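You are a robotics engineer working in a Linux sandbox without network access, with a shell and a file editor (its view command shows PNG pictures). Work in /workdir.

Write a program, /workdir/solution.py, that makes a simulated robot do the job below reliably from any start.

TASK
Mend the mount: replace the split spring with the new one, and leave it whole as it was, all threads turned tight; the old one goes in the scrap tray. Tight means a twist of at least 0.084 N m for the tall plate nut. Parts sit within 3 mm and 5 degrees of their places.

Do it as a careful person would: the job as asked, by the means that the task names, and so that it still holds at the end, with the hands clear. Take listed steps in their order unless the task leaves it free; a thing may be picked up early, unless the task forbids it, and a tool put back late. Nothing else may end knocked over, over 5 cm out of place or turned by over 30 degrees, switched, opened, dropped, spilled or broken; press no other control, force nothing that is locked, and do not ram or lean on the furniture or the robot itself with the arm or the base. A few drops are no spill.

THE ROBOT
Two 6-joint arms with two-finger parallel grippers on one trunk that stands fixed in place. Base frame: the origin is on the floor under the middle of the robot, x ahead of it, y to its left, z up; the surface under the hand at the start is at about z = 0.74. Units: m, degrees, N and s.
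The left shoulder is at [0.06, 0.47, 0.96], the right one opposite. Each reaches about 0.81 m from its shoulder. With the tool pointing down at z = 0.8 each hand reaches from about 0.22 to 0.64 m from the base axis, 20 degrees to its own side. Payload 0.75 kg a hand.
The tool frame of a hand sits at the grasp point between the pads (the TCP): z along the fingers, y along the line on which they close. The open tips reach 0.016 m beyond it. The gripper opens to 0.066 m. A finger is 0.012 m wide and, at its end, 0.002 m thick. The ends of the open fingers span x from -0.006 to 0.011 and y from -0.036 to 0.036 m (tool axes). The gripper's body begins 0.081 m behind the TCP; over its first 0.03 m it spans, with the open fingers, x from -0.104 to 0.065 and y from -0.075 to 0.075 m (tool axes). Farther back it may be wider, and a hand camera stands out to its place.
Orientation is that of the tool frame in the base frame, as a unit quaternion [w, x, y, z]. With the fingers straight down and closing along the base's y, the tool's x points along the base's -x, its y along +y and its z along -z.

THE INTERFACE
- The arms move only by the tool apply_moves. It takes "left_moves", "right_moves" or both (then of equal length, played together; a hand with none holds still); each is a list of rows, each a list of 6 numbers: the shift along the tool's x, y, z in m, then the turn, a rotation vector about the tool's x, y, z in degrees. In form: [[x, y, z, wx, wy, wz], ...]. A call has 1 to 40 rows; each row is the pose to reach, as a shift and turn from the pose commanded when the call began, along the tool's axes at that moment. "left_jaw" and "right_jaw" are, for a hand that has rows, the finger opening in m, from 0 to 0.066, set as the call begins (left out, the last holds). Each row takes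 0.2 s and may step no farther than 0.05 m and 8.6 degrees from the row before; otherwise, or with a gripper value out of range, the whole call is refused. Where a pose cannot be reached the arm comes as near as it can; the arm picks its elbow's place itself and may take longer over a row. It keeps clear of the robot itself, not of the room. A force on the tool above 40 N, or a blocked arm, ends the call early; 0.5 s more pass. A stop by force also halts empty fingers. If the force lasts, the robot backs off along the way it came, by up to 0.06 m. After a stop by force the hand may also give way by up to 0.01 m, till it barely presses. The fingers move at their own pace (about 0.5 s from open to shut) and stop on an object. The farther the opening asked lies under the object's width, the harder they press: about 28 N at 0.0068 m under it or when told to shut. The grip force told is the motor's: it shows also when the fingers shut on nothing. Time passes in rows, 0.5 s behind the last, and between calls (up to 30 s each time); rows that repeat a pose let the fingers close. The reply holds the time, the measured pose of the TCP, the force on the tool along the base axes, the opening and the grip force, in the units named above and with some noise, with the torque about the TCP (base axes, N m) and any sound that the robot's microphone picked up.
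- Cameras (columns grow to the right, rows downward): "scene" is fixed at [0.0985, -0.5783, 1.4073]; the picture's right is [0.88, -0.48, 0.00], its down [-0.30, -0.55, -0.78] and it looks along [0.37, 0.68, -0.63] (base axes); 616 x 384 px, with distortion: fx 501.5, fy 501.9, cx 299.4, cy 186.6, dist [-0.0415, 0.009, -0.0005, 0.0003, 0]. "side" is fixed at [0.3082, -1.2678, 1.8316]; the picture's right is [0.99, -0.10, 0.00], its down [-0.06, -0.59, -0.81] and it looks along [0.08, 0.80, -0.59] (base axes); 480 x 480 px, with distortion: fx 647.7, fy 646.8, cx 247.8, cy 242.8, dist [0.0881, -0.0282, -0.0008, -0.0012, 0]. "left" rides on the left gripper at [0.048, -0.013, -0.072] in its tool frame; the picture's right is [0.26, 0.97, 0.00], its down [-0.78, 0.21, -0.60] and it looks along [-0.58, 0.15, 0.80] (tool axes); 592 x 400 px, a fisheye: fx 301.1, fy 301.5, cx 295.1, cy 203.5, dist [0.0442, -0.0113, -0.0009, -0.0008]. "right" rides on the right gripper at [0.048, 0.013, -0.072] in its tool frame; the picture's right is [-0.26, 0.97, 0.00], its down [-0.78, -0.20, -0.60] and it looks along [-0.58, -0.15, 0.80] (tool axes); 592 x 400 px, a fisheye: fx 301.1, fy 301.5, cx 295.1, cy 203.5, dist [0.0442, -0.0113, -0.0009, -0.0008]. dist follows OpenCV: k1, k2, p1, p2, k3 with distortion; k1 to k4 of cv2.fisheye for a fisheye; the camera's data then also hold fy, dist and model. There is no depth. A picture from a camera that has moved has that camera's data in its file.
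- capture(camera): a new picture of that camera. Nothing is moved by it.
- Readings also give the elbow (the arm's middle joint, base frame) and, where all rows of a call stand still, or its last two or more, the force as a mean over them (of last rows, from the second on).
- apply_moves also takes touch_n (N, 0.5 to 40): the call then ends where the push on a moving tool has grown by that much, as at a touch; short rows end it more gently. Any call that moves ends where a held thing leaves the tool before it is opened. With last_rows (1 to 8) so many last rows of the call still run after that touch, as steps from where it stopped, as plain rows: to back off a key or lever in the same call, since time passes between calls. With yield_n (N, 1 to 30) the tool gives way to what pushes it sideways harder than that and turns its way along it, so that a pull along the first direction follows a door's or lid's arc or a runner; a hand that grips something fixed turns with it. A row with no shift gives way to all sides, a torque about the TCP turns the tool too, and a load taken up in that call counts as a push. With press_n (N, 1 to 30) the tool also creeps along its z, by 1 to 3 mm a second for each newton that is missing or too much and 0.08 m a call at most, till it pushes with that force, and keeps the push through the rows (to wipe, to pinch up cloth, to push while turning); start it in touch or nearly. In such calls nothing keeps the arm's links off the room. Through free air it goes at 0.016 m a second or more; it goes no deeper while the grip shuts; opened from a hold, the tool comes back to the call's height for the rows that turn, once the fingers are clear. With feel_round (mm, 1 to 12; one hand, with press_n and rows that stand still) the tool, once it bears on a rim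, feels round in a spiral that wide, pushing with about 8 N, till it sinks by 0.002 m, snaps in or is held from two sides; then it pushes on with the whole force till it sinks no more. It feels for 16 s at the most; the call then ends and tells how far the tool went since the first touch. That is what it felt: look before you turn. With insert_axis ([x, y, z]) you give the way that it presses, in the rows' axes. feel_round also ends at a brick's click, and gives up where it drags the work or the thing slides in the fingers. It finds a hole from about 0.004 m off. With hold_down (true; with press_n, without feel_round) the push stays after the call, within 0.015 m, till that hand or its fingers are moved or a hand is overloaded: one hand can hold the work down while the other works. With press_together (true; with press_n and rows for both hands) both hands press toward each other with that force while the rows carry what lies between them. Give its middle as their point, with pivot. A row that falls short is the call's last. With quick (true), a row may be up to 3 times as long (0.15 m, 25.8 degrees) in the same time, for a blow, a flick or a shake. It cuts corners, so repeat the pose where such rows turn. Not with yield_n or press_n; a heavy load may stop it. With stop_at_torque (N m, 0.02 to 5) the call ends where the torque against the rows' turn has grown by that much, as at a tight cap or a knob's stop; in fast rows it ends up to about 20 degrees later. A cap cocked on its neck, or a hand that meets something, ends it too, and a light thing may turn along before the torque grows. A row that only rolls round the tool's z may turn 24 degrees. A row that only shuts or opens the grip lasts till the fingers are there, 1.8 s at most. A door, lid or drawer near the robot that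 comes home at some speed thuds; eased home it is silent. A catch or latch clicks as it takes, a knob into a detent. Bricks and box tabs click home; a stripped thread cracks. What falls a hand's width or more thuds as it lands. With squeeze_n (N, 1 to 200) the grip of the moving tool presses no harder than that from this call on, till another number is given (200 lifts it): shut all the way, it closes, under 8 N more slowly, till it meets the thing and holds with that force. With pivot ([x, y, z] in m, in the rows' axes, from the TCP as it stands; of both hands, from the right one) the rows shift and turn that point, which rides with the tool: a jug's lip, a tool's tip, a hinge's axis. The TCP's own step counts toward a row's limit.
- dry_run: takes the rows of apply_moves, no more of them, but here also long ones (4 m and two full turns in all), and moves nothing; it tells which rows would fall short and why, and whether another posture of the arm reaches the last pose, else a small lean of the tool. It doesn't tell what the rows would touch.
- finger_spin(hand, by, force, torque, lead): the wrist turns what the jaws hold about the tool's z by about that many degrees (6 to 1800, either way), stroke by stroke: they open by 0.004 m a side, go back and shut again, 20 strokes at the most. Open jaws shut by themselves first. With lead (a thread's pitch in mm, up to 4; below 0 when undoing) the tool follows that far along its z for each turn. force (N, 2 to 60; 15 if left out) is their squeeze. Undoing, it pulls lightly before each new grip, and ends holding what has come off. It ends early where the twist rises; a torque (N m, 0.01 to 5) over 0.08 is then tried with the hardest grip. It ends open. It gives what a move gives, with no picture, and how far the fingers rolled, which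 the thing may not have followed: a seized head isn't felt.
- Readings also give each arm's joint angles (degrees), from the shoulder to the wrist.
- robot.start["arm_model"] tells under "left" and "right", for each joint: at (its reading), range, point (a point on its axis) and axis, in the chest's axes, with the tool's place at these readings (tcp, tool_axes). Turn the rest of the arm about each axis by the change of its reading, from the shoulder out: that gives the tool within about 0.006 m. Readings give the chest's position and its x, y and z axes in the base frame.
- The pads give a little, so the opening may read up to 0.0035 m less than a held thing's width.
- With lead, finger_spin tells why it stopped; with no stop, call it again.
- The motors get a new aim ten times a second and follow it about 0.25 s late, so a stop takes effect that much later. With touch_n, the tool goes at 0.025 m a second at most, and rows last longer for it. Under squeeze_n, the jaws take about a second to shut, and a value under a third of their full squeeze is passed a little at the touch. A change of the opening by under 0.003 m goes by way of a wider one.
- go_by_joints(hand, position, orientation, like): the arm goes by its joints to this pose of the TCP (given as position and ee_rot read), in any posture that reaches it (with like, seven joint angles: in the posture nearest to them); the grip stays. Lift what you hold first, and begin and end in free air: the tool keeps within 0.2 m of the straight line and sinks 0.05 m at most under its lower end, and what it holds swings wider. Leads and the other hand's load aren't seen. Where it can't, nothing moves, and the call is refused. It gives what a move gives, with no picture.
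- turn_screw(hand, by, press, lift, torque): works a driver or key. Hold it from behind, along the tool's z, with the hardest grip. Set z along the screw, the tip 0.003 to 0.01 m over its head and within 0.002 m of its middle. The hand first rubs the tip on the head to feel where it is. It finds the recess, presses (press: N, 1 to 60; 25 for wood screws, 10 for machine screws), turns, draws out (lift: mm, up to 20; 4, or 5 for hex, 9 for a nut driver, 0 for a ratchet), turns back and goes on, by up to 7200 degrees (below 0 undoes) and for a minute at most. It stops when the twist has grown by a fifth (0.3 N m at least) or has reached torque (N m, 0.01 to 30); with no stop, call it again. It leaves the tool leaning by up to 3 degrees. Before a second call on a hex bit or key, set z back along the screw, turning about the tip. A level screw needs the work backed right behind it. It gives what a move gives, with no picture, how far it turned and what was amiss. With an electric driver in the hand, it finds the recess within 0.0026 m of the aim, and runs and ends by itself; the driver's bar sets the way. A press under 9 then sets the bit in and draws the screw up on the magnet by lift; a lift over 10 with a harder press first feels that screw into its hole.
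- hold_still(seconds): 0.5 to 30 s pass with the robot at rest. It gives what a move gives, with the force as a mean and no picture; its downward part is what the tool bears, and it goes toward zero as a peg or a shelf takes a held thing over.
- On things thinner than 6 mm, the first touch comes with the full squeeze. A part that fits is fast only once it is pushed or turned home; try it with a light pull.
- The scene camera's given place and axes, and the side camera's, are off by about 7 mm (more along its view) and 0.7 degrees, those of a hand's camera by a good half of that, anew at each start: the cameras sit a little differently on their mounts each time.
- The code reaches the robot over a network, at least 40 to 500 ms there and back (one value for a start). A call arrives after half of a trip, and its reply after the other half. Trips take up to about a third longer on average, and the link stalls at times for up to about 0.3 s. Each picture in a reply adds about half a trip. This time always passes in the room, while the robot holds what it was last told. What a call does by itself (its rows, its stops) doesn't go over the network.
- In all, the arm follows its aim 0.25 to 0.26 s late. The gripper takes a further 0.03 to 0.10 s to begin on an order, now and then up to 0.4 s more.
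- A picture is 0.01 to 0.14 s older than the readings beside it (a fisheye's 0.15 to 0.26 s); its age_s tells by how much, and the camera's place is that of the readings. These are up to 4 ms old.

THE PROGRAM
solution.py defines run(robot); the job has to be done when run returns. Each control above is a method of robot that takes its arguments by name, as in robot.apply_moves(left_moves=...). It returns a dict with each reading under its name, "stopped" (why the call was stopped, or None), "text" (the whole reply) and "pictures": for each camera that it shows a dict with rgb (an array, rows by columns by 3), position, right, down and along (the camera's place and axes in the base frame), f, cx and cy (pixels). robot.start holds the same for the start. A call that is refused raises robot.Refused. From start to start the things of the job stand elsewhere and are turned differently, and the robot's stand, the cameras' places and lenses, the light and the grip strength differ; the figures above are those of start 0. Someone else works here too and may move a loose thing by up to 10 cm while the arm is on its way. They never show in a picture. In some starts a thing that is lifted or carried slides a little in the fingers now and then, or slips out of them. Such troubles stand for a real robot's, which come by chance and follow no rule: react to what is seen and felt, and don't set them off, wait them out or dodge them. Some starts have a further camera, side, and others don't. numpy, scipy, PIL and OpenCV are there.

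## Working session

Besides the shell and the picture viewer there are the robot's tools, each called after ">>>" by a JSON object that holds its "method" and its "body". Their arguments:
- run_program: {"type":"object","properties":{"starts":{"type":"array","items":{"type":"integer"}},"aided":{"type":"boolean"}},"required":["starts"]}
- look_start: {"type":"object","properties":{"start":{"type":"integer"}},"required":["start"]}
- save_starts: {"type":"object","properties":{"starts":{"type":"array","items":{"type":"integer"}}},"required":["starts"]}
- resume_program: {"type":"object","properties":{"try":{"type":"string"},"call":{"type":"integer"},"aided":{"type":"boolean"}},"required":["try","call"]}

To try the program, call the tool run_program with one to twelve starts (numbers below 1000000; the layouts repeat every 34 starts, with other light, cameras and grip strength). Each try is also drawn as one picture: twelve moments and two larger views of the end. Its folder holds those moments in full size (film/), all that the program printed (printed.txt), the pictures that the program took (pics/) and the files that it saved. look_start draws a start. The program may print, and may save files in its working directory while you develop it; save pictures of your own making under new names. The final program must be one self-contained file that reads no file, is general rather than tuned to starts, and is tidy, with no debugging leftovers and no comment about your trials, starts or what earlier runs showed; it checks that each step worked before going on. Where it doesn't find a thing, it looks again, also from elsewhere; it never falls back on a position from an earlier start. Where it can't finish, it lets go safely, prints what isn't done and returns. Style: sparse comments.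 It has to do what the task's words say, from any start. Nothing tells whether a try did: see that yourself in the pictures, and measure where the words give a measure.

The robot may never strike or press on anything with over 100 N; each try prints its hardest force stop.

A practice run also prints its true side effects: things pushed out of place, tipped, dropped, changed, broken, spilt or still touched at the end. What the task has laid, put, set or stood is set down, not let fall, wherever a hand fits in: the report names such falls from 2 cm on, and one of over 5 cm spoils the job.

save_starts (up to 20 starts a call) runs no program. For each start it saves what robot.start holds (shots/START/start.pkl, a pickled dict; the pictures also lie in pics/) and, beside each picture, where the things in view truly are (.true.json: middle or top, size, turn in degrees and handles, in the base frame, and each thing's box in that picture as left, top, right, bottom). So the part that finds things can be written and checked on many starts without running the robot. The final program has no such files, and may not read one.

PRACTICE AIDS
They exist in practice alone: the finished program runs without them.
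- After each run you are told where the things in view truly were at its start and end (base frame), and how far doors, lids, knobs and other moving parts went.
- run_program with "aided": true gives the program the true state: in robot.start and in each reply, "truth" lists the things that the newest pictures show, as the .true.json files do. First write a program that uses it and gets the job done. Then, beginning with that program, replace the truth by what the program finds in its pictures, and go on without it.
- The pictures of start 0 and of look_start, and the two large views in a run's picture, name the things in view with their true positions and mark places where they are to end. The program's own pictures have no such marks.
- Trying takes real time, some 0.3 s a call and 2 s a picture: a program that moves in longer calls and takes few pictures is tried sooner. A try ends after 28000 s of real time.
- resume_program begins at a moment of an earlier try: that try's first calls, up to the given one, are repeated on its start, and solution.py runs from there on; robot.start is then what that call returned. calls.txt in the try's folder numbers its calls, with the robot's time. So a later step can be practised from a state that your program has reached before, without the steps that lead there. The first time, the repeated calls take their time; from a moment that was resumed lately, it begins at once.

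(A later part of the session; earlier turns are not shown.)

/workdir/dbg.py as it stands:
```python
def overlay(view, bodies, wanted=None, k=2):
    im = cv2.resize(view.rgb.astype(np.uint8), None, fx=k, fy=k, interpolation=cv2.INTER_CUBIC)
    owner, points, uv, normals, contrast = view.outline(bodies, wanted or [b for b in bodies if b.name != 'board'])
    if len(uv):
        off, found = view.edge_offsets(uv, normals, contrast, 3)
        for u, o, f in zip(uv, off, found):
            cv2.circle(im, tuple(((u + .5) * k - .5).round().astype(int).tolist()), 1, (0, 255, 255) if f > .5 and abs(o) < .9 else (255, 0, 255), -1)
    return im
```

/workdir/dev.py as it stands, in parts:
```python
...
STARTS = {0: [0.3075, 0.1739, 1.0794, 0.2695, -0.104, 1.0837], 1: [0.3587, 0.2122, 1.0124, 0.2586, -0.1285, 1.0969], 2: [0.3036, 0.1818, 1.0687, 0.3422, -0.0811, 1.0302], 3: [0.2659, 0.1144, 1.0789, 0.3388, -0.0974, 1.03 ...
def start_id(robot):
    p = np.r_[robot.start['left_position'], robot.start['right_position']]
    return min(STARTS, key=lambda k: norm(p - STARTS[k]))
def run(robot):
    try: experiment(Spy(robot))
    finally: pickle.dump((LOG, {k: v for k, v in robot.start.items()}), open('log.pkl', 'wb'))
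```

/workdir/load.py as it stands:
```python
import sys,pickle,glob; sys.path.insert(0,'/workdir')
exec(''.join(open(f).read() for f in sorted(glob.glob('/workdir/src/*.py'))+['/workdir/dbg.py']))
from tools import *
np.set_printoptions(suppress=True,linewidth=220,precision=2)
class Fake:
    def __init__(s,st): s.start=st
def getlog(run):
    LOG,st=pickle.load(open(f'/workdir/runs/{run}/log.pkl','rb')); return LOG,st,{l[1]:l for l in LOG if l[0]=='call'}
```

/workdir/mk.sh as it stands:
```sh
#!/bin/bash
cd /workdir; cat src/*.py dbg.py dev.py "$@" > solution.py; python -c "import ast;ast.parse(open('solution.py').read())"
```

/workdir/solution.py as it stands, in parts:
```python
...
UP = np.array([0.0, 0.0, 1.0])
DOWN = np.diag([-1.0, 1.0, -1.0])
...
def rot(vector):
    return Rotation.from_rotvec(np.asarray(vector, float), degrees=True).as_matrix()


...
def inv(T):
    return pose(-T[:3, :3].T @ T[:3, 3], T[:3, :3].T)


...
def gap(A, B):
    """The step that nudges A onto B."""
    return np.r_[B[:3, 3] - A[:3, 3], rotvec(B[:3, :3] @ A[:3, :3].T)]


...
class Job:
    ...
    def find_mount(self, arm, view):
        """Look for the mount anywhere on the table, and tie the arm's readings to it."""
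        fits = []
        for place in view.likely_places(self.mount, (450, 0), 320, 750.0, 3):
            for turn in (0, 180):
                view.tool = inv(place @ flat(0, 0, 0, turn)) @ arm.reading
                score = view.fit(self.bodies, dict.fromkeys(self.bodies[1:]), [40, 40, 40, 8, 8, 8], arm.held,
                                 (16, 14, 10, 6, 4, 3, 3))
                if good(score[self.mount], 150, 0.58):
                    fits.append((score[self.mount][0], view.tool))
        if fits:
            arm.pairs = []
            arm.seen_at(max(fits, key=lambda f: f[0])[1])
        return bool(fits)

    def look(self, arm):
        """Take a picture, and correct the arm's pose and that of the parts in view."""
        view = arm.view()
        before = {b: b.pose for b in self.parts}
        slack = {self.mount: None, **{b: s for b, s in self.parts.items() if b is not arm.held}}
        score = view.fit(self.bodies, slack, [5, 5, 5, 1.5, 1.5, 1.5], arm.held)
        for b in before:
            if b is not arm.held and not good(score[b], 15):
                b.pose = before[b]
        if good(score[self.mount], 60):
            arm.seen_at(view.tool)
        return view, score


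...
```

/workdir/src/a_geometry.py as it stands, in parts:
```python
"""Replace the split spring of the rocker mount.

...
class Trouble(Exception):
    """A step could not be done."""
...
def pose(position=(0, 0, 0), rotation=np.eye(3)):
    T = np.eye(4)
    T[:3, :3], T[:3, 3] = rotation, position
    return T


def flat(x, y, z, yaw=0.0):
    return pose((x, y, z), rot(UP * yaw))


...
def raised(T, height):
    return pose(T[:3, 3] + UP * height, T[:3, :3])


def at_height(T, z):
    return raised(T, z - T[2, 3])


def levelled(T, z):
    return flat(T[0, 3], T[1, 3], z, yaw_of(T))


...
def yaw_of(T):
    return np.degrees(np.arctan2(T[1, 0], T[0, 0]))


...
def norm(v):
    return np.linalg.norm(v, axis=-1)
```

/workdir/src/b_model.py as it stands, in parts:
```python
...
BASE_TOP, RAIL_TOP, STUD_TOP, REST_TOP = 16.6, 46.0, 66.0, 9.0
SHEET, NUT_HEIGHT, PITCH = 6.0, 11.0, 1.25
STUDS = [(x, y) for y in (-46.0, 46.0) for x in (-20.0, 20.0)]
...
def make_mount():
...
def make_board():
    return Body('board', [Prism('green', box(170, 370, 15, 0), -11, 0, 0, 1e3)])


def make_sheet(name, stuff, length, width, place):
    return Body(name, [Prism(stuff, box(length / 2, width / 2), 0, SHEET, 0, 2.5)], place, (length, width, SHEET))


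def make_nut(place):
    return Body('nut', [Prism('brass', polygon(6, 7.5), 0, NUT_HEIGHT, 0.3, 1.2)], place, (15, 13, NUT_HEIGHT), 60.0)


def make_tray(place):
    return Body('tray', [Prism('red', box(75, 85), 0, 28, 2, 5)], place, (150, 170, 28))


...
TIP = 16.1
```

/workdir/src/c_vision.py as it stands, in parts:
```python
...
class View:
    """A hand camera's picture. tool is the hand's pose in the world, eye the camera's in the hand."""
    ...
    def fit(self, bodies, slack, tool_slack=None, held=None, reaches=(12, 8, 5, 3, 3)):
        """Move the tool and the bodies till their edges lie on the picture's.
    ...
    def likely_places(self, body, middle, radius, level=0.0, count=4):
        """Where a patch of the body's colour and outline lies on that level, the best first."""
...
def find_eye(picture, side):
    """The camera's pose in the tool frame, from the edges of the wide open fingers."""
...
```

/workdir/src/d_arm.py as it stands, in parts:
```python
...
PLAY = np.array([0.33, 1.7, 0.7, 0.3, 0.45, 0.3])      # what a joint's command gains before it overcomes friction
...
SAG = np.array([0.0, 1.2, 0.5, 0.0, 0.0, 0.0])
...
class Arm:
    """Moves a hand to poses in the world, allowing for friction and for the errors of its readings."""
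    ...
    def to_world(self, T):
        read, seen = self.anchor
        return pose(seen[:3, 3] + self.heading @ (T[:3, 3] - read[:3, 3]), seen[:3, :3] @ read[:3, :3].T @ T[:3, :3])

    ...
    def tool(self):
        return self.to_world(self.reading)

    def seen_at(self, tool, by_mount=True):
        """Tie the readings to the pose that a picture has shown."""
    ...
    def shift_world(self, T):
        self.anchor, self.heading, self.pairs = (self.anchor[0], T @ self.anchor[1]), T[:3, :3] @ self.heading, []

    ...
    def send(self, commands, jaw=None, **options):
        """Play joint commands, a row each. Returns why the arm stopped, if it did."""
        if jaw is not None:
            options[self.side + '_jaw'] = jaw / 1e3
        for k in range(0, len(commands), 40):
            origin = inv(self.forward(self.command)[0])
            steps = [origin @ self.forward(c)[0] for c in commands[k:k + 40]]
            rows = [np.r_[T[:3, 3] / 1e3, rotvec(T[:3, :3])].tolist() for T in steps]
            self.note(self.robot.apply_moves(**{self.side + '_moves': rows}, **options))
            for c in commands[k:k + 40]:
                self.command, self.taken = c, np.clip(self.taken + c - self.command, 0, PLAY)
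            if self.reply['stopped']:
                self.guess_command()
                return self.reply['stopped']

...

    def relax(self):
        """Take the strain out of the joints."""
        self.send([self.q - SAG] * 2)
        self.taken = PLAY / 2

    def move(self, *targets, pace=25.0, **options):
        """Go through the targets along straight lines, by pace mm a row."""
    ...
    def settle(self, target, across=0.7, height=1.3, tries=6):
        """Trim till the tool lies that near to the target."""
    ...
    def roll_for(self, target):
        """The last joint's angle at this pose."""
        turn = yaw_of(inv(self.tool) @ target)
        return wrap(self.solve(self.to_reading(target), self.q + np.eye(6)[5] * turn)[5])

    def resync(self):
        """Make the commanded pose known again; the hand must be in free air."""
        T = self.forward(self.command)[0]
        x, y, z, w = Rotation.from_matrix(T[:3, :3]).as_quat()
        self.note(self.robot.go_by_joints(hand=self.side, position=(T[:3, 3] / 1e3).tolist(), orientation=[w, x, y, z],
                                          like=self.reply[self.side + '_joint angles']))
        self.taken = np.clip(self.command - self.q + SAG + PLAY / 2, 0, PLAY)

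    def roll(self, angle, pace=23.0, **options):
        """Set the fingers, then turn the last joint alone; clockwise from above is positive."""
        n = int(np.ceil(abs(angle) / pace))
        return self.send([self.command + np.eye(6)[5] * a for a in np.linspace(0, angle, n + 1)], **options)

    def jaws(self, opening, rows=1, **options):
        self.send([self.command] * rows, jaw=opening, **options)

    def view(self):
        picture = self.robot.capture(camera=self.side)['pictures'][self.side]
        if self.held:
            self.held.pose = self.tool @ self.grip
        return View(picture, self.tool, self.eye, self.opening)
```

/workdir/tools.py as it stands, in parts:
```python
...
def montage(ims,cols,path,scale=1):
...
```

```bash
cd /workdir && python - <<'E'
p='src/d_arm.py'; s=open(p).read()
old=s[s.index("            if self.reply['stopped']:"):s.index('    def relax(self')]
new='''            stopped = self.reply['stopped']
            if stopped:
                if 'measured' in stopped:
                    self.command = self.q
                else:
                    self.command = min(commands, key=lambda c: norm(c + SAG - self.q))
                    self.command = np.r_[self.command[:5], self.q[5]]
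                self.taken = np.clip(self.command - self.q + SAG + PLAY / 2, 0, PLAY)
                return stopped

'''
s=s.replace(old,new)
open(p,'w').write(s)
E
cat > src/e_job.py <<'E'
# ---------------------------------------------------------------- the job

# How far a part may lie from where it is expected, along and about its own axes.
ON_STUD = [1e-3, 1e-3, 0.5, 1e-3, 1e-3, 10]
ON_STUDS = [0.7, 0.7, 0.1, 1e-3, 1e-3, 1]
LOOSE = [3, 3, 1e-3, 1e-3, 1e-3, 6]
IN_HAND = [2, 0.4, 2, 0.7, 3, 0.7]

REACH = 576.0                  # the stretch up to which an arm moves finely
CRUISE = 118.0                 # the height of the TCP on its way
SEAT = RAIL_TOP + 2 * SHEET    # where a tight nut stands
THREAD = 2350.0                # the turn from a tight nut to a free one
ROLL_END = 166.0


def good(score, least=25, share=0.5):
    return score[0] >= least and score[0] >= share * score[1]


def grasp(body, turn, lean=0.0):
    """The tool's pose in the frame of a body that it grips. A lean lifts the camera's side."""
    tips, middle = dict(nut=(3.5, 0), plate=(0.5, 3)).get(body.name, (-1.5, 3))
    return flat(0, 0, tips, turn) @ pose(rotation=rot((0, lean, 0)) @ DOWN) @ pose((-middle, 0, -TIP))


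def clearance(body):
    return min(66.0, body.size[1] + 10)


class Job:
    def __init__(self, robot):
        self.robot = robot
        self.left, self.right = self.arms = Arm(robot, 'left'), Arm(robot, 'right')
        self.board, self.mount = make_board(), make_mount()
        self.old = make_sheet('split spring', 'steel', 123, 58, flat(0, 0, RAIL_TOP, 90))
        self.new = make_sheet('new spring', 'black', 123, 58, flat(95, -240, REST_TOP, 90))
        self.tray = make_tray(flat(-25, 250, 0))
        self.plates = [make_sheet('plate', 'steel', 58, 24, flat(0, y, RAIL_TOP + SHEET)) for y in (-46, 46)]
        self.nuts = [make_nut(flat(x, y, SEAT)) for x, y in STUDS]
        self.parts = {self.new: LOOSE, self.tray: LOOSE, self.old: ON_STUDS,
                      **dict.fromkeys(self.plates, ON_STUDS), **dict.fromkeys(self.nuts, ON_STUD)}

    @property
    def bodies(self):
        return [self.board, self.mount, *self.parts]

    # ---- looking

    def find_mount(self, arm, view):
        """Look for the mount anywhere on the table, and tie the arm's readings to it."""
        fits = []
        for place in view.likely_places(self.mount, (450, 0), 320, 750.0, 3):
            for turn in (0, 180):
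                view.tool = inv(place @ flat(0, 0, 0, turn)) @ arm.reading
                fixed = [self.mount] + [b for b in self.parts if self.parts[b] in (ON_STUD, ON_STUDS)]
                score = view.fit([self.board] + fixed, dict.fromkeys(fixed), [40, 40, 40, 8, 8, 8], None,
                                 (16, 14, 10, 6, 4, 3, 3))
                if good(score[self.mount], 150, 0.58):
                    fits.append((score[self.mount][0], view.tool))
        if fits:
            arm.pairs = []
            arm.seen_at(max(fits, key=lambda f: f[0])[1])
        return bool(fits)

    def get_bearings(self, arm):
        picture = self.robot.start['pictures'][arm.side]
        arm.eye, _ = find_eye(picture, arm.side)
        view = View(picture, self.robot.start_pose[arm.side], arm.eye, arm.opening) if False else View(picture, arm.reading, arm.eye, arm.opening)
        found = self.find_mount(arm, view)
        arm.resync()
        for x, y in ((330, 90), (280, 40), (330, 160), (380, 60)):
            if found:
                return
            self.make_room(arm)
            arm.move(arm.to_world(pose((x, np.copysign(y, arm.points[1, 1]), 980), DOWN)), jaw=66)
            found = self.find_mount(arm, arm.view())
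        if not found:
            raise Trouble('the mount was not found')

    def look(self, arm, subject=None):
        """Take a picture, and correct the arm's pose and that of the parts in view."""
        view = arm.view()
        before = {b: b.pose for b in self.parts}
        score = view.fit(self.bodies, {self.mount: None, **self.parts}, [5, 5, 5, 1.5, 1.5, 1.5], arm.held)
        if arm.held and good(score[arm.held], 12):
            arm.grip = inv(view.tool) @ arm.held.pose
        located = good(score[self.mount], 60)
        anchored = located or (subject not in (None, arm.held) and good(score[subject], 40))
        for b in before:
            if not (anchored and good(score[b], 15)):
                b.pose = before[b]
        if anchored:
            arm.seen_at(view.tool, located)
        return view, score

    def spot(self, arm, body):
        """Find a part that lies where it is expected, or near by."""
        view, score = self.look(arm, body)
        if good(score[body], 15):
            return True
        if self.parts[body] is not LOOSE:
            return False
        fits, before = [], body.pose
        for place in view.likely_places(body, before[:2, 3], 130, before[2, 3]):
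            if all(norm(place[:2, 3] - b.pose[:2, 3]) > 10 for b in self.parts if b is not body):
                view.tool, body.pose = arm.tool, place
                score = view.fit(self.bodies, {body: [6, 6, 1e-3, 1e-3, 1e-3, 20]})[body]
                if good(score, 15, 0.65):
                    fits.append((score[0], body.pose))
        body.pose = max(fits, key=lambda f: f[0])[1] if fits else before
        return bool(fits)

    # ---- moving

    def rest(self, arm):
        home = arm.to_world(pose((260, np.copysign(270, arm.points[1, 1]), 1010), DOWN))
        if norm(arm.tool[:3, 3] - home[:3, 3]) > 40:
            self.rise(arm)
            arm.move(home)

    def make_room(self, arm):
        self.rest(self.left if arm is self.right else self.right)

    def rise(self, arm):
        if arm.tool[2, 3] < CRUISE - 12:
            arm.move(at_height(arm.tool, CRUISE), pace=15)

    def travel(self, arm, target, **options):
        """Go to the cruising height over the target."""
        self.make_room(arm)
        self.rise(arm)
        arm.move(at_height(target, CRUISE), **options)

    def effort(self, arm, tool):
        """How awkward a pose is: far out, at the end of the wrist's roll, or facing away from the mount."""
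        facing = -tool[:2, 0] @ -tool[:2, 3] / (norm(tool[:2, 3]) + 30)
        excess = max(0.0, arm.stretch(tool) - REACH)
        return 3 * excess - 3 * facing + (excess < 30 and 100 * (abs(arm.roll_for(tool)) > 150))

    def placing(self, arm, body, place, hold):
        """The easiest of the body's like poses at that place, and its effort."""
        places = [place @ flat(0, 0, 0, turn) for turn in np.arange(0, 360, body.period)]
        return min(((self.effort(arm, p @ hold), p) for p in places), key=lambda c: c[0])

    def plan(self, body, goal):
        """The arm and the grasp with which the body is best taken to the goal, and the effort."""
        choices = []
        for arm in self.arms:
            for turn in np.arange(0, 360, body.period):
                for lean in (0,) if body.name == 'nut' else range(0, 25, 3):
                    hold = grasp(body, turn, lean)
                    effort = lean + self.effort(arm, body.pose @ hold) + self.placing(arm, body, goal, hold)[0]
                    choices.append((effort, arm, hold))
        return min(choices, key=lambda c: c[0])

    def reach_for(self, arm, body, hold):
        """Bring the open fingers round a part. Fails where it has moved or does not show."""
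        expected = body.pose
        self.travel(arm, body.pose @ hold, jaw=66)
        for height in (24, 0):
            if not self.spot(arm, body) or norm(gap(expected, body.pose)) > 25:
                return False
            target = body.pose @ hold
            if height:
                arm.move(raised(target, height), pace=15, jaw=clearance(body))
        arm.move(raised(target, 13), pace=5)
        arm.settle(raised(target, 13), 1.2, 3)
        arm.move(target, pace=4)
        arm.settle(target, 1.2, 1.5)
        return True

    def close_on(self, arm, body):
        arm.jaws(0, 3)
        if abs(arm.opening + 1 - body.size[1]) > 2.5:
            arm.jaws(clearance(body), 2)
            return False
        self.take_over(arm, body)
        return True

    def take_over(self, arm, body):
        """Note a part as held; the fingers have drawn it into their middle."""
        grip = inv(arm.tool) @ body.pose
        across = min((rot(UP * a) @ [0, 1, 0] for a in np.arange(0, 360, body.period)), key=lambda v: -(grip[:3, :3] @ v)[1])
        R = grip[:3, :3] @ rot(UP * np.degrees(np.arctan2(-across[0], across[1])))
        R = Rotation.align_vectors([[0, 1, 0]], [R[:, 1]])[0].as_matrix() @ R
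        arm.held, arm.grip, self.parts[body] = body, pose(grip[:3, 3] * [1, 0, 1], R), IN_HAND

    def let_go(self, arm, slack, level):
        body = arm.held
        body.pose = levelled(arm.tool @ arm.grip, level)
        arm.jaws(clearance(body), 2)
        arm.held, self.parts[body] = None, slack

    def pick(self, body, goal):
        """Grip a part so that it can be taken to the goal. Returns the arm."""
        for _ in range(6):
            _, arm, hold = self.plan(body, goal)
            if self.reach_for(arm, body, hold) and self.close_on(arm, body):
                return arm
        raise Trouble(f'the {body.name} could not be gripped')

    def lift(self, arm):
        """Draw the held part straight up."""
        start = arm.tool
        for height in (10, 20, 30):
            arm.move(raised(start, height), pace=4)
        self.rise(arm)

    def set_down(self, arm, place):
        body = arm.held
        place = self.placing(arm, body, place, inv(arm.grip))[1]
        self.travel(arm, place @ inv(arm.grip))
        self.look(arm)
        arm.move(raised(place @ inv(arm.grip), 15), pace=15)
        self.look(arm)
        target = place @ inv(arm.grip)
        arm.move(raised(target, -3), pace=4)
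        for _ in range(4):
            before = arm.tool[2, 3]
            arm.move(at_height(target, before - 4), pace=4)
            if arm.tool[2, 3] > before - 1 and arm.tool[2, 3] < target[2, 3] + 5:
                break
        self.let_go(arm, LOOSE, place[2, 3])
        arm.move(raised(arm.tool, 30), pace=8)
        self.spot(arm, body)

    def carry_to(self, body, place):
        arm = self.pick(body, place)
        self.lift(arm)
        self.set_down(arm, place)

    def parking(self, body):
        """A free place for a part on the front strip of the board."""
        rows = (-60, -20, 20, 60) if body.name == 'nut' else (-120, 120, 190)
        places = [self.board.pose @ flat(-135, y, 0, 0 if body.name == 'nut' else 90) for y in rows]
        places = [p for p in places if all(norm(p[:2, 3] - b.pose[:2, 3]) > 25 for b in self.parts)]
        return min(places, key=lambda p: norm(p[:2, 3] - body.pose[:2, 3]))

    def slide_mount(self, spring, shift):
        """Draw the whole mount along the board by its spring."""
        slack, place = self.parts[spring], spring.pose
        arm = self.pick(spring, pose(shift) @ place)
        start = arm.tool
        for _ in range(5):
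            arm.move(pose(shift) @ start, pace=3)
            if norm(arm.tool[:2, 3] - start[:2, 3] - shift[:2]) < 4:
                break
        arm.relax()
        back = inv(levelled(arm.tool @ arm.grip, 0) @ inv(levelled(start @ arm.grip, 0)))
        self.let_go(arm, slack, RAIL_TOP)
        spring.pose = place
        for body in [self.board] + [b for b in self.parts if self.parts[b] is LOOSE]:
            body.pose = back @ body.pose
        for each in self.arms:
            each.shift_world(back)
        arm.move(raised(arm.tool, 25), pace=8)
        self.look(arm)

    def draw_near(self):
        """Slide the mount, if need be, till an upright hand reaches every nut with ease."""
        def stretch(shift):
            return max(min(arm.stretch(pose(shift) @ nut.pose @ grasp(nut, 0)) for arm in self.arms) for nut in self.nuts)
        if stretch(np.zeros(3)) > REACH + 6:
            shifts = np.mgrid[-42:1:3, -42:43:3, 0:1].reshape(3, -1).T.astype(float)
            self.slide_mount(self.old, min(shifts, key=lambda s: norm(s) + 5 * max(0, stretch(s) - REACH)))

    # ---- nuts

    def round_nut(self, nut, roll):
        """Bring the open fingers round a nut on its stud, with the wrist rolled about that far."""
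        arm = min(self.arms, key=lambda a: a.stretch(nut.pose @ grasp(nut, 0)))
        for _ in range(3):
            self.travel(arm, flat(*nut.pose[:3, 3]) @ grasp(nut, 0), jaw=66)
            if self.spot(arm, nut):
                hold = min((grasp(nut, a) for a in range(0, 360, 60)), key=lambda h: abs(arm.roll_for(nut.pose @ h) - roll))
                if self.reach_for(arm, nut, hold):
                    return arm
        raise Trouble('a nut was not seen on its stud')

    def regrip(self, arm, nut, angle, height):
        """Open, roll back by a whole number of flats and centre on the nut, which stands that high."""
        arm.roll(angle, jaw=clearance(nut))
        nut.pose = flat(*nut.pose[:2, 3], height, yaw_of(arm.tool))
        arm.settle(nut.pose @ grasp(nut, 180), 1.3, 1.8, 4)

    def comes_away(self, arm):
        """Pull lightly at what the fingers hold."""
        command, taken, before = arm.command, arm.taken, arm.tool[2, 3]
        stopped = arm.move(raised(arm.tool, 9), pace=4)
        if stopped or arm.tool[2, 3] > before + 3.5:
            return True
        arm.send([command])
        arm.taken = taken
        return False

    def unscrew(self, nut):
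        arm = self.round_nut(nut, 135)
        turned = arm.command[5] + ROLL_END
        arm.jaws(0, 2)
        arm.roll(-turned)
        while turned < THREAD + 1000:
            flats = round((THREAD + 170 - turned) / 60)
            angle = 60 * ((flats - 1) % 5 + 1) if flats > 0 else 120
            self.regrip(arm, nut, angle, min(STUD_TOP, SEAT + PITCH * turned / 360))
            arm.jaws(0, 2)
            arm.roll(-angle)
            turned += angle
            nut.pose = flat(*nut.pose[:2, 3], min(STUD_TOP, SEAT + PITCH * turned / 360), yaw_of(arm.tool))
            self.take_over(arm, nut)
            if turned > THREAD - 350 and self.comes_away(arm):
                return arm
            arm.held, self.parts[nut] = None, ON_STUD
        raise Trouble('a nut did not come off')

    def screw_on(self, nut, stud):
        top = flat(*stud, STUD_TOP)
        arm = self.pick(nut, top)
        self.lift(arm)
        self.travel(arm, top @ inv(arm.grip))
        for _ in range(6):
            arm.roll(-ROLL_END - arm.command[5])
            top = flat(*stud, STUD_TOP, yaw_of(arm.tool @ arm.grip))
            self.present(arm, top)
            self.bear_on(arm, top)
            arm.roll(2 * ROLL_END, pace=15)
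            if not self.comes_away(arm):
                break
        else:
            raise Trouble('a nut did not take')
        arm.held, self.parts[nut] = None, ON_STUD
        nut.pose, turned = top, 200
        while True:
            self.regrip(arm, nut, -300, max(SEAT, STUD_TOP - PITCH * turned / 360))
            arm.jaws(0, 2)
            if arm.roll(300, pace=23 if turned < THREAD - 750 else 6, stop_at_torque=0.06):
                break
            turned += 300
            if turned > THREAD + 900:
                raise Trouble('a nut did not seat')
        for _ in range(20):
            arm.roll(2)
            if arm.command[5] - arm.q[5] > 1.5:
                break
        arm.roll(-1)
        arm.jaws(clearance(nut), 2)
        nut.pose = flat(*stud, SEAT, yaw_of(arm.tool))
        arm.move(raised(arm.tool, 25), pace=8)
        self.look(arm)

    # ---- onto the studs

    def present(self, arm, top):
        """Hold a part just over the place where it meets the studs."""
        for height in (14, 5):
            arm.move(raised(top @ inv(arm.grip), height), pace=6)
            self.look(arm)
        arm.settle(raised(top @ inv(arm.grip), 5), 0.6, 2.5)

    def bear_on(self, arm, top):
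        """Lower the part till it rests on the studs, in line with them, or slips over them."""
        arm.move(raised(top @ inv(arm.grip), -2), pace=2)
        for _ in range(5):
            self.look(arm)
            error = gap(arm.tool @ arm.grip, top)
            if error[2] > 3 or (norm(error[:2]) < 1.0 and error[2] > -1):
                break
            arm.move(at_height(top @ inv(arm.grip), arm.tool[2, 3] - 3), pace=2)

    def put_on(self, body, seat):
        arm = self.pick(body, seat)
        self.lift(arm)
        seat = self.placing(arm, body, seat, inv(arm.grip))[1]
        top = at_height(seat, STUD_TOP)
        self.travel(arm, top @ inv(arm.grip))
        self.look(arm)
        for _ in range(8):
            self.present(arm, top)
            self.bear_on(arm, top)
            for _ in range(6):
                before = arm.tool[2, 3]
                arm.move(at_height(seat @ inv(arm.grip), before - 6), pace=3)
                if arm.tool[2, 3] > before - 1:
                    break
            if (arm.tool @ arm.grip)[2, 3] < seat[2, 3] + 4:
                break
        else:
            raise Trouble(f'the {body.name} did not go over the studs')
        self.let_go(arm, ON_STUDS, seat[2, 3])
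        body.pose = seat
        arm.move(raised(arm.tool, 30), pace=8)
        self.look(arm)

    def mend(self):
        for arm in self.arms:
            self.get_bearings(arm)
        self.draw_near()
        for nut in self.nuts:
            arm = self.unscrew(nut)
            self.rise(arm)
            self.set_down(arm, self.parking(nut))
        for plate in self.plates:
            self.carry_to(plate, self.parking(plate))
        self.carry_to(self.old, self.tray.pose @ flat(0, 0, 4, 90))
        seat = flat(0, 0, RAIL_TOP, 90)
        if self.plan(self.new, seat)[0] > 40:
            self.carry_to(self.new, self.board.pose @ flat(-110, -180, 0, 90))
        self.put_on(self.new, seat)
        for plate, y in zip(self.plates, (-46, 46)):
            self.put_on(plate, flat(0, y, RAIL_TOP + SHEET))
        for nut, stud in zip(self.nuts, STUDS):
            self.screw_on(nut, stud)
        if norm(self.board.pose[:2, 3]) > 10:
            self.slide_mount(self.new, self.board.pose[:3, 3])
        for arm in self.arms:
            self.rest(arm)
E
python - <<'E'
p='/workdir/src/e_job.py'; s=open(p).read()
s=s.replace("View(picture, self.robot.start_pose[arm.side], arm.eye, arm.opening) if False else View(picture, arm.reading, arm.eye, arm.opening)","View(picture, arm.reading, arm.eye, arm.opening)")
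open(p,'w').write(s)
p='/workdir/dev.py'; s=open(p).read()
starts=[l for l in s.split('\n') if l.startswith('STARTS')][0]
s='''import pickle, time, traceback
np.set_printoptions(suppress=True, linewidth=220, precision=1)
LOG = []
CUR = {'depth': 0}
TRACE = open('trace.txt', 'w', buffering=1)
def tr(*a): print(' ' * CUR['depth'], *a, file=TRACE)
class Spy:
    def __init__(s, robot): s.r = robot; s.start = robot.start; s.Refused = robot.Refused; s.n = 0; s.t = 0
    def __getattr__(s, name):
        f = getattr(s.r, name)
        def g(**kw):
            r = f(**kw); s.n += 1; s.t = r.get('time_s', s.t)
            LOG.append(('call', s.n, name, kw, {k: v for k, v in r.items() if k != 'pictures' or name == 'capture'}))
            if name != 'capture':
                extra = [l for l in r['text'].split('\\n') if not l.startswith(('left_', 'right_', 'chest', 'time_s', 'stops so far', 'stopped in')) and 'joints allow' not in l]
                if extra or r['stopped']: tr('!!#%d %s t=%s stopped=%s | %s' % (s.n, name, r.get('time_s'), (r['stopped'] or '')[:110], ' / '.join(extra)[:200]))
            return r
        return g
def wrap_method(cls, name):
    def deco(f):
        old = getattr(cls, name)
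        setattr(cls, name, lambda self, *a, **k: f(old, self, *a, **k))
    return deco
def state(arm):
    r, s = arm.reply, arm.side
    T = arm.tool @ arm.grip if arm.held else arm.tool @ pose((0, 0, TIP))
    return '%s %s%s y%.1f q6 %.0f lag %.1f o%.1f/%.0f Fz%.0f T%.2f' % (s[0], 'H' if arm.held else 't', T[:3, 3], yaw_of(T), arm.q[5], arm.command[5] - arm.q[5], arm.opening, r[s + '_gripper_force'], r[s + '_force'][2], r[s + '_ft_torque'][2])
@wrap_method(Arm, 'send')
def _(old, arm, commands, **k):
    c0, q0, t0 = arm.command, arm.q, arm.taken
    r = old(arm, commands, **k)
    LOG.append(('send', arm.robot.n, arm.side, c0, q0, t0, np.array(commands), arm.q, arm.taken, r, k, arm.held.name if arm.held else None))
    import sys
    tr('#%d' % arm.robot.n, sys._getframe(2).f_code.co_name, state(arm))
    return r
@wrap_method(Job, 'look')
def _(old, job, arm, *a, **k):
    T = arm.tool; g = arm.grip
    r = old(job, arm, *a, **k); view, score = r
    tr('#%d LOOK' % job.robot.n, 'corr', gap(T, view.tool), ' '.join('%s%d/%d' % (b.name[:2], *s) for b, s in score.items() if s[1]), ('grip %s H%s' % (gap(g, arm.grip), gap(np.eye(4), arm.tool @ arm.grip))) if arm.held else '')
    LOG.append(('look', job.robot.n, arm.side, T, view.tool, arm.eye, arm.opening, [(b.name, b.pose) for b in job.bodies], arm.grip, job.bodies.index(arm.held) if arm.held else None))
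    cv2.imwrite('look_%04d.jpg' % job.robot.n, overlay(view, job.bodies)[..., ::-1])
    return r
def short(x):
    if isinstance(x, Body): return '%s%s' % (x.name, x.pose[:3, 3].round())
    if isinstance(x, Arm): return x.side
    if isinstance(x, np.ndarray) and x.shape == (4, 4): return str(x[:3, 3].round())
    if isinstance(x, tuple): return '(' + ', '.join(short(y) for y in x) + ')'
    return '%.1f' % x if isinstance(x, float) else str(x)[:30]
for name in [n for n in vars(Job) if callable(vars(Job)[n]) and n not in ('__init__', 'look', 'effort', 'placing', 'rest', 'make_room', 'rise', 'travel', 'mend', 'take_over', 'let_go', 'spot', 'regrip')]:
    def make(name):
        def f(old, job, *a, **k):
            tr('>', name, short(a), 't=%.0f' % job.robot.t); CUR['depth'] += 1
            try: r = old(job, *a, **k)
            finally: CUR['depth'] -= 1
            if r is not None: tr('<', name, short(r))
            return r
        return f
    wrap_method(Job, name)(make(name))
'''+starts+'''
def start_id(robot):
    p = np.r_[robot.start['left_position'], robot.start['right_position']]
    return min(STARTS, key=lambda k: norm(p - STARTS[k]))
def run(robot):
    spy = Spy(robot)
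    try: experiment(spy); print('done', spy.n, spy.t)
    except Trouble as e: print('Trouble', e, spy.n, spy.t); tr(traceback.format_exc())
    except Exception as e: print(traceback.format_exc()[-600:]); tr(traceback.format_exc())
    finally: pickle.dump((LOG, {k: v for k, v in robot.start.items()}), open('log.pkl', 'wb'))
'''
open(p,'w').write(s)
E
cat > exp1.py <<'E'
def experiment(robot):
    job = Job(robot)
    if start_id(robot) == 18:
        for arm in job.arms: job.get_bearings(arm)
        for nut, n in ((job.nuts[0], 45), (job.nuts[2], 14)):
            arm = job.round_nut(nut, 0)
            arm.jaws(0, 2)
            for k in range(10): arm.roll(-1.5)
            arm.roll(-90)
            arm.roll(150, pace=6, stop_at_torque=0.06)
            for k in range(n): arm.roll(1.0 if k < 20 else 2.0)
            for k in range(14): arm.roll(-1.5)
            arm.jaws(25, 2); arm.move(raised(arm.tool, 25)); job.look(arm)
        return
    job.mend()
E
./mk.sh exp1.py && python - <<'E'
exec(open('/workdir/load.py').read())
import time
for s in (0,2,7,14,25,33):
    st=pickle.load(open(f'/workdir/shots/{s}/start.pkl','rb'))
    job=Job(Fake(st))
    for arm in job.arms:
        pic=st['pictures'][arm.side]; arm.eye,_=find_eye(pic,arm.side); ok=job.find_mount(arm,View(pic,arm.reading,arm.eye,arm.opening))
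    t=time.time(); e,arm,h=job.plan(job.new,flat(0,0,46,90)); print(s,ok,round(e,1),arm.side,h[:3,3],time.time()-t,[round(min(a.stretch(n.pose@grasp(n,0)) for a in job.arms)) for n in job.nuts])
    job.slide_mount=lambda sp,sh:print('slide',sh)
    t=time.time(); job.draw_near(); e,arm,h=job.plan(job.nuts[0],job.parking(job.nuts[0])); print(time.time()-t,e,arm.side)
E
```

```text
0 True 13.2 right [ 7.06  0.   13.27] 0.721555233001709 [572, 597, 549, 574]
slide [-15. -15.   0.]
1.2256784439086914 -4.143870084317049 right
2 True 16.2 right [ 7.83  0.   12.88] 0.39782285690307617 [553, 576, 480, 507]
0.5009844303131104 -4.143870084317049 left
7 True 69.1 right [-9.29  0.   11.99] 0.3782992362976074 [582, 609, 518, 548]
slide [-24.  24.   0.]
1.0351052284240723 14.420276280606382 left
14 True 7.0 right [ 5.48  0.   13.93] 0.46099114418029785 [558, 583, 524, 550]
slide [-6. -6.  0.]
1.166952133178711 -4.143870084317049 right
25 True 197.2 right [-9.29  0.   11.99] 0.30248403549194336 [552, 578, 485, 515]
0.4590773582458496 -4.143870084317049 left
33 True 97.7 right [-9.29  0.   11.99] 0.33609914779663086 [511, 536, 442, 470]
0.48713135719299316 -4.143870084317049 left
```

```bash
cd /workdir && sed -i 's/> REACH + 6:/> REACH + 10:/' src/e_job.py && ./mk.sh exp1.py
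```

```text
(no output)
```

>>> {"method": "run_program", "body": {"starts": [0,14,2,18]}}

```text
start 0: the program ran to its end; ended at 30 s after 15 calls; force stops 0; side effects: none; picture: runs/011_start0/film.png
truly, at the start (base frame, m): spring middle [0.54, -0.22, 0.763], turned -90.0 degrees; thick clamp plate middle [0.445, 0.066, 0.806], turned -90.0 degrees; thick clamp plate middle [0.445, -0.026, 0.806], turned -90.0 degrees; tall plate nut middle [0.425, 0.066, 0.814], turned -90.0 degrees; tall plate nut middle [0.465, 0.066, 0.814], turned -90.0 degrees; tall plate nut middle [0.425, -0.026, 0.814], turned -90.0 degrees; tall plate nut middle [0.465, -0.026, 0.814], turned -90.0 degrees; split spring middle [0.445, 0.02, 0.8], turned -90.0 degrees; scrap top [0.42, 0.27, 0.755], turned -90.0 degrees; scrap tray middle [0.42, 0.27, 0.765], turned -90.0 degrees; rocker spring mount middle [0.445, 0.02, 0.784], turned -90.0 degrees; spring job board middle [0.46, 0.02, 0.75], turned -90.0 degrees
truly, at the end (base frame, m): spring middle [0.54, -0.22, 0.763], turned -90.0 degrees; thick clamp plate middle [0.445, 0.066, 0.806], turned -90.0 degrees; thick clamp plate middle [0.445, -0.026, 0.806], turned -90.0 degrees; tall plate nut middle [0.425, 0.066, 0.814], turned -90.0 degrees; tall plate nut middle [0.465, 0.066, 0.814], turned -90.0 degrees; tall plate nut middle [0.425, -0.026, 0.814], turned -90.0 degrees; tall plate nut middle [0.465, -0.026, 0.814], turned -90.0 degrees; split spring middle [0.445, 0.02, 0.8], turned -90.0 degrees; scrap top [0.42, 0.27, 0.755], turned -90.0 degrees; rocker spring mount middle [0.445, 0.02, 0.784], turned -90.0 degrees; spring job board middle [0.46, 0.02, 0.75], turned -90.0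 degrees; scrap tray middle [0.42, 0.27, 0.765], turned -90.0 degrees; spring leaflet middle [0.752, -0.044, 0.873], turned -90.0 degrees
Trouble the split spring could not be gripped 15 29.1

start 14: the program ran to its end; ended at 331 s after 180 calls; force stops 0; side effects: none; picture: runs/011_start14/film.png
truly, at the start (base frame, m): spring middle [0.49, -0.22, 0.763], turned -90.0 degrees; thick clamp plate middle [0.395, 0.066, 0.806], turned -90.0 degrees; thick clamp plate middle [0.395, -0.026, 0.806], turned -90.0 degrees; tall plate nut middle [0.375, 0.066, 0.814], turned -90.0 degrees; tall plate nut middle [0.415, 0.066, 0.814], turned -90.0 degrees; tall plate nut middle [0.375, -0.026, 0.814], turned -90.0 degrees; tall plate nut middle [0.415, -0.026, 0.814], turned -90.0 degrees; split spring middle [0.395, 0.02, 0.8], turned -90.0 degrees; scrap top [0.37, 0.27, 0.755], turned -90.0 degrees; scrap tray middle [0.37, 0.27, 0.765], turned -90.0 degrees; rocker spring mount middle [0.395, 0.02, 0.784], turned -90.0 degrees; spring job board middle [0.41, 0.02, 0.75], turned -90.0 degrees
truly, at the end (base frame, m): spring middle [0.49, -0.22, 0.763], turned -90.0 degrees; thick clamp plate middle [0.394, 0.067, 0.806], turned -91.0 degrees; thick clamp plate middle [0.393, -0.025, 0.806], turned -92.0 degrees; tall plate nut middle [0.265, 0.084, 0.756], turned -150.0 degrees; tall plate nut middle [0.414, 0.067, 0.814], turned -91.0 degrees; tall plate nut middle [0.259, -0.04, 0.756], turned 90.0 degrees; tall plate nut middle [0.259, 0.001, 0.756], turned 89.0 degrees; split spring middle [0.394, 0.021, 0.8], turned -91.0 degrees; scrap top [0.37, 0.27, 0.755], turned -90.0 degrees; rocker spring mount middle [0.394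, 0.021, 0.784], turned -91.0 degrees; spring job board middle [0.41, 0.02, 0.75], turned -90.0 degrees; scrap tray middle [0.37, 0.27, 0.765], turned -90.0 degrees; spring leaflet middle [0.704, 0.102, 0.873], turned -88.0 degrees
Trouble a nut was not seen on its stud 180 330.5

start 2: the program ran to its end; ended at 542 s after 269 calls; force stops 0; side effects: none; picture: runs/011_start2/film.png
truly, at the start (base frame, m): spring middle [0.49, -0.17, 0.763], turned -90.0 degrees; thick clamp plate middle [0.395, 0.116, 0.806], turned -90.0 degrees; thick clamp plate middle [0.395, 0.024, 0.806], turned -90.0 degrees; tall plate nut middle [0.375, 0.116, 0.814], turned -90.0 degrees; tall plate nut middle [0.415, 0.116, 0.814], turned -90.0 degrees; tall plate nut middle [0.375, 0.024, 0.814], turned -90.0 degrees; tall plate nut middle [0.415, 0.024, 0.814], turned -90.0 degrees; split spring middle [0.395, 0.07, 0.8], turned -90.0 degrees; scrap top [0.37, 0.32, 0.755], turned -90.0 degrees; rocker spring mount middle [0.395, 0.07, 0.784], turned -90.0 degrees; spring job board middle [0.41, 0.07, 0.75], turned -90.0 degrees; scrap tray middle [0.37, 0.32, 0.765], turned -90.0 degrees
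truly, at the end (base frame, m): spring middle [0.49, -0.17, 0.763], turned -90.0 degrees; thick clamp plate middle [0.395, 0.117, 0.806], turned -90.0 degrees; thick clamp plate middle [0.26, -0.046, 0.754], turned 0.0 degrees; tall plate nut middle [0.259, 0.132, 0.756], turned -150.0 degrees; tall plate nut middle [0.261, 0.093, 0.756], turned -150.0 degrees; tall plate nut middle [0.26, 0.011, 0.756], turned -150.0 degrees; tall plate nut middle [0.261, 0.051, 0.756], turned -150.0 degrees; split spring middle [0.395, 0.071, 0.8], turned -90.0 degrees; scrap top [0.37, 0.32, 0.755], turned -90.0 degrees; rocker spring mount middle [0.395, 0.072, 0.784], turned -90.0 degrees; spring job board middle [0.41, 0.069, 0.75], turned -90.0 degrees; scrap tray middle [0.37, 0.32, 0.765], turned -90.0 degrees; spring leaflet middle [0.734, 0.13, 0.873], turned -98.0 degrees
Trouble the plate could not be gripped 269 541.2

start 18: the program ran to its end; ended at 221 s after 144 calls; force stops 0; side effects: none; picture: runs/011_start18/film.png
truly, at the start (base frame, m): spring middle [0.49, -0.22, 0.763], turned -90.0 degrees; thick clamp plate middle [0.395, 0.066, 0.806], turned -90.0 degrees; thick clamp plate middle [0.395, -0.026, 0.806], turned -90.0 degrees; tall plate nut middle [0.375, 0.066, 0.814], turned -90.0 degrees; tall plate nut middle [0.415, 0.066, 0.814], turned -90.0 degrees; tall plate nut middle [0.375, -0.026, 0.814], turned -90.0 degrees; tall plate nut middle [0.415, -0.026, 0.814], turned -90.0 degrees; split spring middle [0.395, 0.02, 0.8], turned -90.0 degrees; scrap top [0.37, 0.27, 0.755], turned -90.0 degrees; rocker spring mount middle [0.395, 0.02, 0.784], turned -90.0 degrees; spring job board middle [0.41, 0.02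, 0.75], turned -90.0 degrees; scrap tray middle [0.37, 0.27, 0.765], turned -90.0 degrees
truly, at the end (base frame, m): spring middle [0.49, -0.22, 0.763], turned -90.0 degrees; thick clamp plate middle [0.396, 0.068, 0.806], turned -90.0 degrees; thick clamp plate middle [0.396, -0.024, 0.806], turned -90.0 degrees; tall plate nut middle [0.376, 0.068, 0.814], turned -83.0 degrees; tall plate nut middle [0.416, 0.068, 0.814], turned -90.0 degrees; tall plate nut middle [0.376, -0.024, 0.814], turned -113.0 degrees; tall plate nut middle [0.416, -0.024, 0.814], turned -90.0 degrees; split spring middle [0.396, 0.022, 0.8], turned -90.0 degrees; scrap top [0.37, 0.27, 0.755], turned -90.0 degrees; rocker spring mount middle [0.396, 0.022, 0.784], turned -90.0 degrees; spring job board middle [0.41, 0.021, 0.75], turned -90.0 degrees; scrap tray middle [0.37, 0.27, 0.765], turned -90.0 degrees; spring leaflet middle [0.721, 0.029, 0.873], turned -84.0 degrees
done 144 220.1
```

```bash
cd /workdir && grep LOOK runs/011_start0/trace.txt | head -2 | cut -c1-200; grep LOOK runs/011_start14/trace.txt | tail -2 | cut -c1-200;  grep LOOK runs/011_start2/trace.txt | tail -2 | cut -c1-200; grep -E ' (roll|send) ' runs/011_start18/trace.txt | awk '{printf "%s:%s/%s/%s ", $(NF-5), $(NF-3), $(NF-2), $NF} END {print ""}'; grep '!!' runs/011_start18/trace.txt | cut -c1-250
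python - <<'E'
from tools import *
import glob
ims=[cv2.imread(sorted(glob.glob(f'/workdir/runs/011_start{s}/look_*.jpg'))[-1])[...,::-1] for s in (0,14,2)]
montage(ims,3,'/workdir/tmp/a.png',0.5)
E
```

```text
     #5 LOOK corr [-2.9  5.5  3.2  0.6  0.3 -0.1] mo24/287 tr24/98 sp0/56 pl0/11 pl0/31 nu0/33 nu0/14 nu0/53 nu0/59 
     #7 LOOK corr [ 5.  -4.8 -2.4  2.8 -0.4 -1.8] mo6/290 tr63/98 sp1/65 pl0/15 pl9/32 nu0/35 nu2/27 nu0/53 nu4/55 
   #178 LOOK corr [ 0.9 -1.7  0.9 -0.5  0.1 -1.2] mo52/204 ne2/29 tr28/63 sp43/76 pl7/30 pl17/27 nu0/55 
   #180 LOOK corr [-1.9 -3.7  1.  -0.5  0.2 -1.4] mo54/203 ne0/30 tr28/62 sp29/59 pl7/31 pl8/17 nu0/55 
    #267 LOOK corr [-0.6 -0.4 -0.1 -0.   0.2 -0. ] mo187/231 ne0/14 tr64/73 sp98/127 pl11/21 
    #269 LOOK corr [ 0.5  0.3 -0.1 -0.1 -0.1 -0.1] mo179/220 ne0/19 tr65/78 sp114/149 pl12/22 
-5:-0.1/o12.2/33/T0.07 -6:-0.6/o11.9/33/T-0.05 -8:-0.4/o11.9/33/T-0.07 -9:-0.9/o11.9/33/T-0.07 -11:-0.3/o11.9/33/T-0.04 -12:-0.6/o11.9/33/T0.00 -14:-0.6/o11.9/33/T-0.11 -16:-0.2/o11.9/33/T-0.04 -17:-0.4/o11.9/33/T-0.01 -19:-0.2/o11.9/33/T-0.01 -108:-0.5/o11.9/33/T-0.05 -6:0.0/o11.9/33/T-0.09 -6:1.3/o11.9/33/T0.09 -5:1.6/o11.9/33/T0.06 -4:1.9/o11.9/32/T0.15 -3:1.6/o11.9/33/T0.13 -3:2.1/o11.9/33/T0.20 -1:1.9/o11.9/33/T0.15 -0:1.8/o11.9/32/T0.17 0:2.2/o11.9/34/T0.22 1:2.3/o11.9/33/T0.14 2:2.3/o11.9/33/T0.23 3:2.5/o11.9/33/T0.23 4:2.4/o11.9/33/T0.24 5:2.6/o11.9/33/T0.26 6:2.3/o12.0/33/T0.22 7:2.8/o12.0/33/T0.31 8:2.9/o12.0/33/T0.34 9:2.8/o12.0/33/T0.28 10:2.7/o12.3/33/T0.28 10:3.0/o12.3/33/T0.29 12:2.9/o12.3/34/T0.30 13:3.0/o12.0/33/T0.32 15:3.5/o12.1/33/T0.40 17:3.6/o12.0/33/T0.39 19:3.0/o12.2/34/T0.28 21:3.3/o12.3/33/T0.38 23:3.2/o12.8/32/T0.32 26:2.9/o12.8/33/T0.33 27:3.2/o12.9/33/T0.29 30:2.8/o12.9/33/T0.32 32:2.8/o13.0/32/T0.30 34:2.9/o13.2/33/T0.31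 36:2.8/o13.3/33/T0.29 38:2.5/o13.6/33/T0.27 40:2.3/o13.6/33/T0.23 42:2.2/o13.6/33/T0.20 45:1.8/o13.6/33/T0.13 47:1.7/o13.1/33/T0.10 49:1.2/o12.7/33/T0.08 51:1.1/o12.8/33/T0.04 53:1.1/o11.7/33/T0.06 55:1.3/o11.7/33/T0.08 57:1.4/o11.1/32/T0.06 59:1.3/o9.5/33/T0.08 61:1.4/o8.9/33/T0.13 63:1.3/o8.7/33/T0.05 62:0.8/o8.4/34/T0.02 61:0.6/o7.5/32/T0.00 59:0.5/o7.5/33/T-0.01 58:0.5/o7.2/33/T-0.04 57:0.4/o7.1/33/T0.00 55:0.3/o6.7/33/T-0.05 54:0.4/o6.7/33/T0.00 52:0.2/o6.6/34/T-0.07 51:-0.2/o6.5/33/T-0.16 49:0.6/o5.7/33/T0.02 48:-0.0/o5.7/32/T-0.10 47:-0.6/o5.6/33/T-0.21 46:-0.8/o5.6/32/T-0.14 44:0.0/o0.0/26/T-0.01 10:-1.1/o12.0/33/T-0.12 8:-0.8/o12.0/33/T-0.11 7:-1.0/o12.0/33/T-0.11 5:-0.8/o12.0/33/T-0.08 3:-0.7/o12.0/33/T-0.07 2:-0.8/o12.0/33/T-0.06 0:-0.7/o12.0/34/T-0.11 -1:-0.9/o12.0/34/T-0.06 -3:-0.5/o12.0/34/T-0.04 -4:-0.5/o12.0/33/T-0.05 -94:-0.5/o12.0/33/T0.02 12:0.0/o12.0/33/T-0.13 12:1.3/o12.0/33/T-0.05 12:1.9/o12.0/33/T0.10 13:1.7/o12.0/33/T0.09 14:1.7/o12.0/33/T0.09 15:2.0/o12.0/33/T0.17 16:2.2/o12.0/33/T0.17 17:1.8/o12.0/33/T0.11 18:2.3/o12.0/33/T0.17 19:2.4/o12.0/33/T0.21 20:2.6/o12.0/33/T0.19 20:2.7/o12.0/33/T0.21 21:2.7/o12.0/33/T0.21 23:2.5/o12.0/33/T0.22 23:2.8/o12.1/33/T0.24 24:0.7/o12.1/33/T0.01 23:0.1/o12.0/33/T-0.12 22:-0.4/o12.0/33/T-0.20 20:-0.1/o12.0/32/T-0.13 19:-0.4/o12.0/33/T-0.19 17:-0.1/o12.0/33/T-0.14 16:-0.3/o12.0/33/T-0.17 14:-0.0/o12.0/33/T-0.15 12:0.6/o12.0/33/T-0.07 11:0.3/o12.0/33/T-0.14 9:0.2/o12.0/33/T-0.10 8:0.2/o12.0/33/T-0.14 6:0.3/o12.0/33/T-0.09 5:0.3/o12.0/33/T-0.07 
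 !!#26 apply_moves t=52.5 stopped=stopped in row 19 (right hand): the torque grew by the amount asked; the commanded pose is now the measured on | 
 !!#85 apply_moves t=131.7 stopped=stopped in row 1 (right hand): the held thing left the tool; the commanded pose is now the measured one | 
 !!#113 apply_moves t=179.7 stopped=stopped in row 20 (left hand): the torque grew by the amount asked; the commanded pose is now the measured one | 
```

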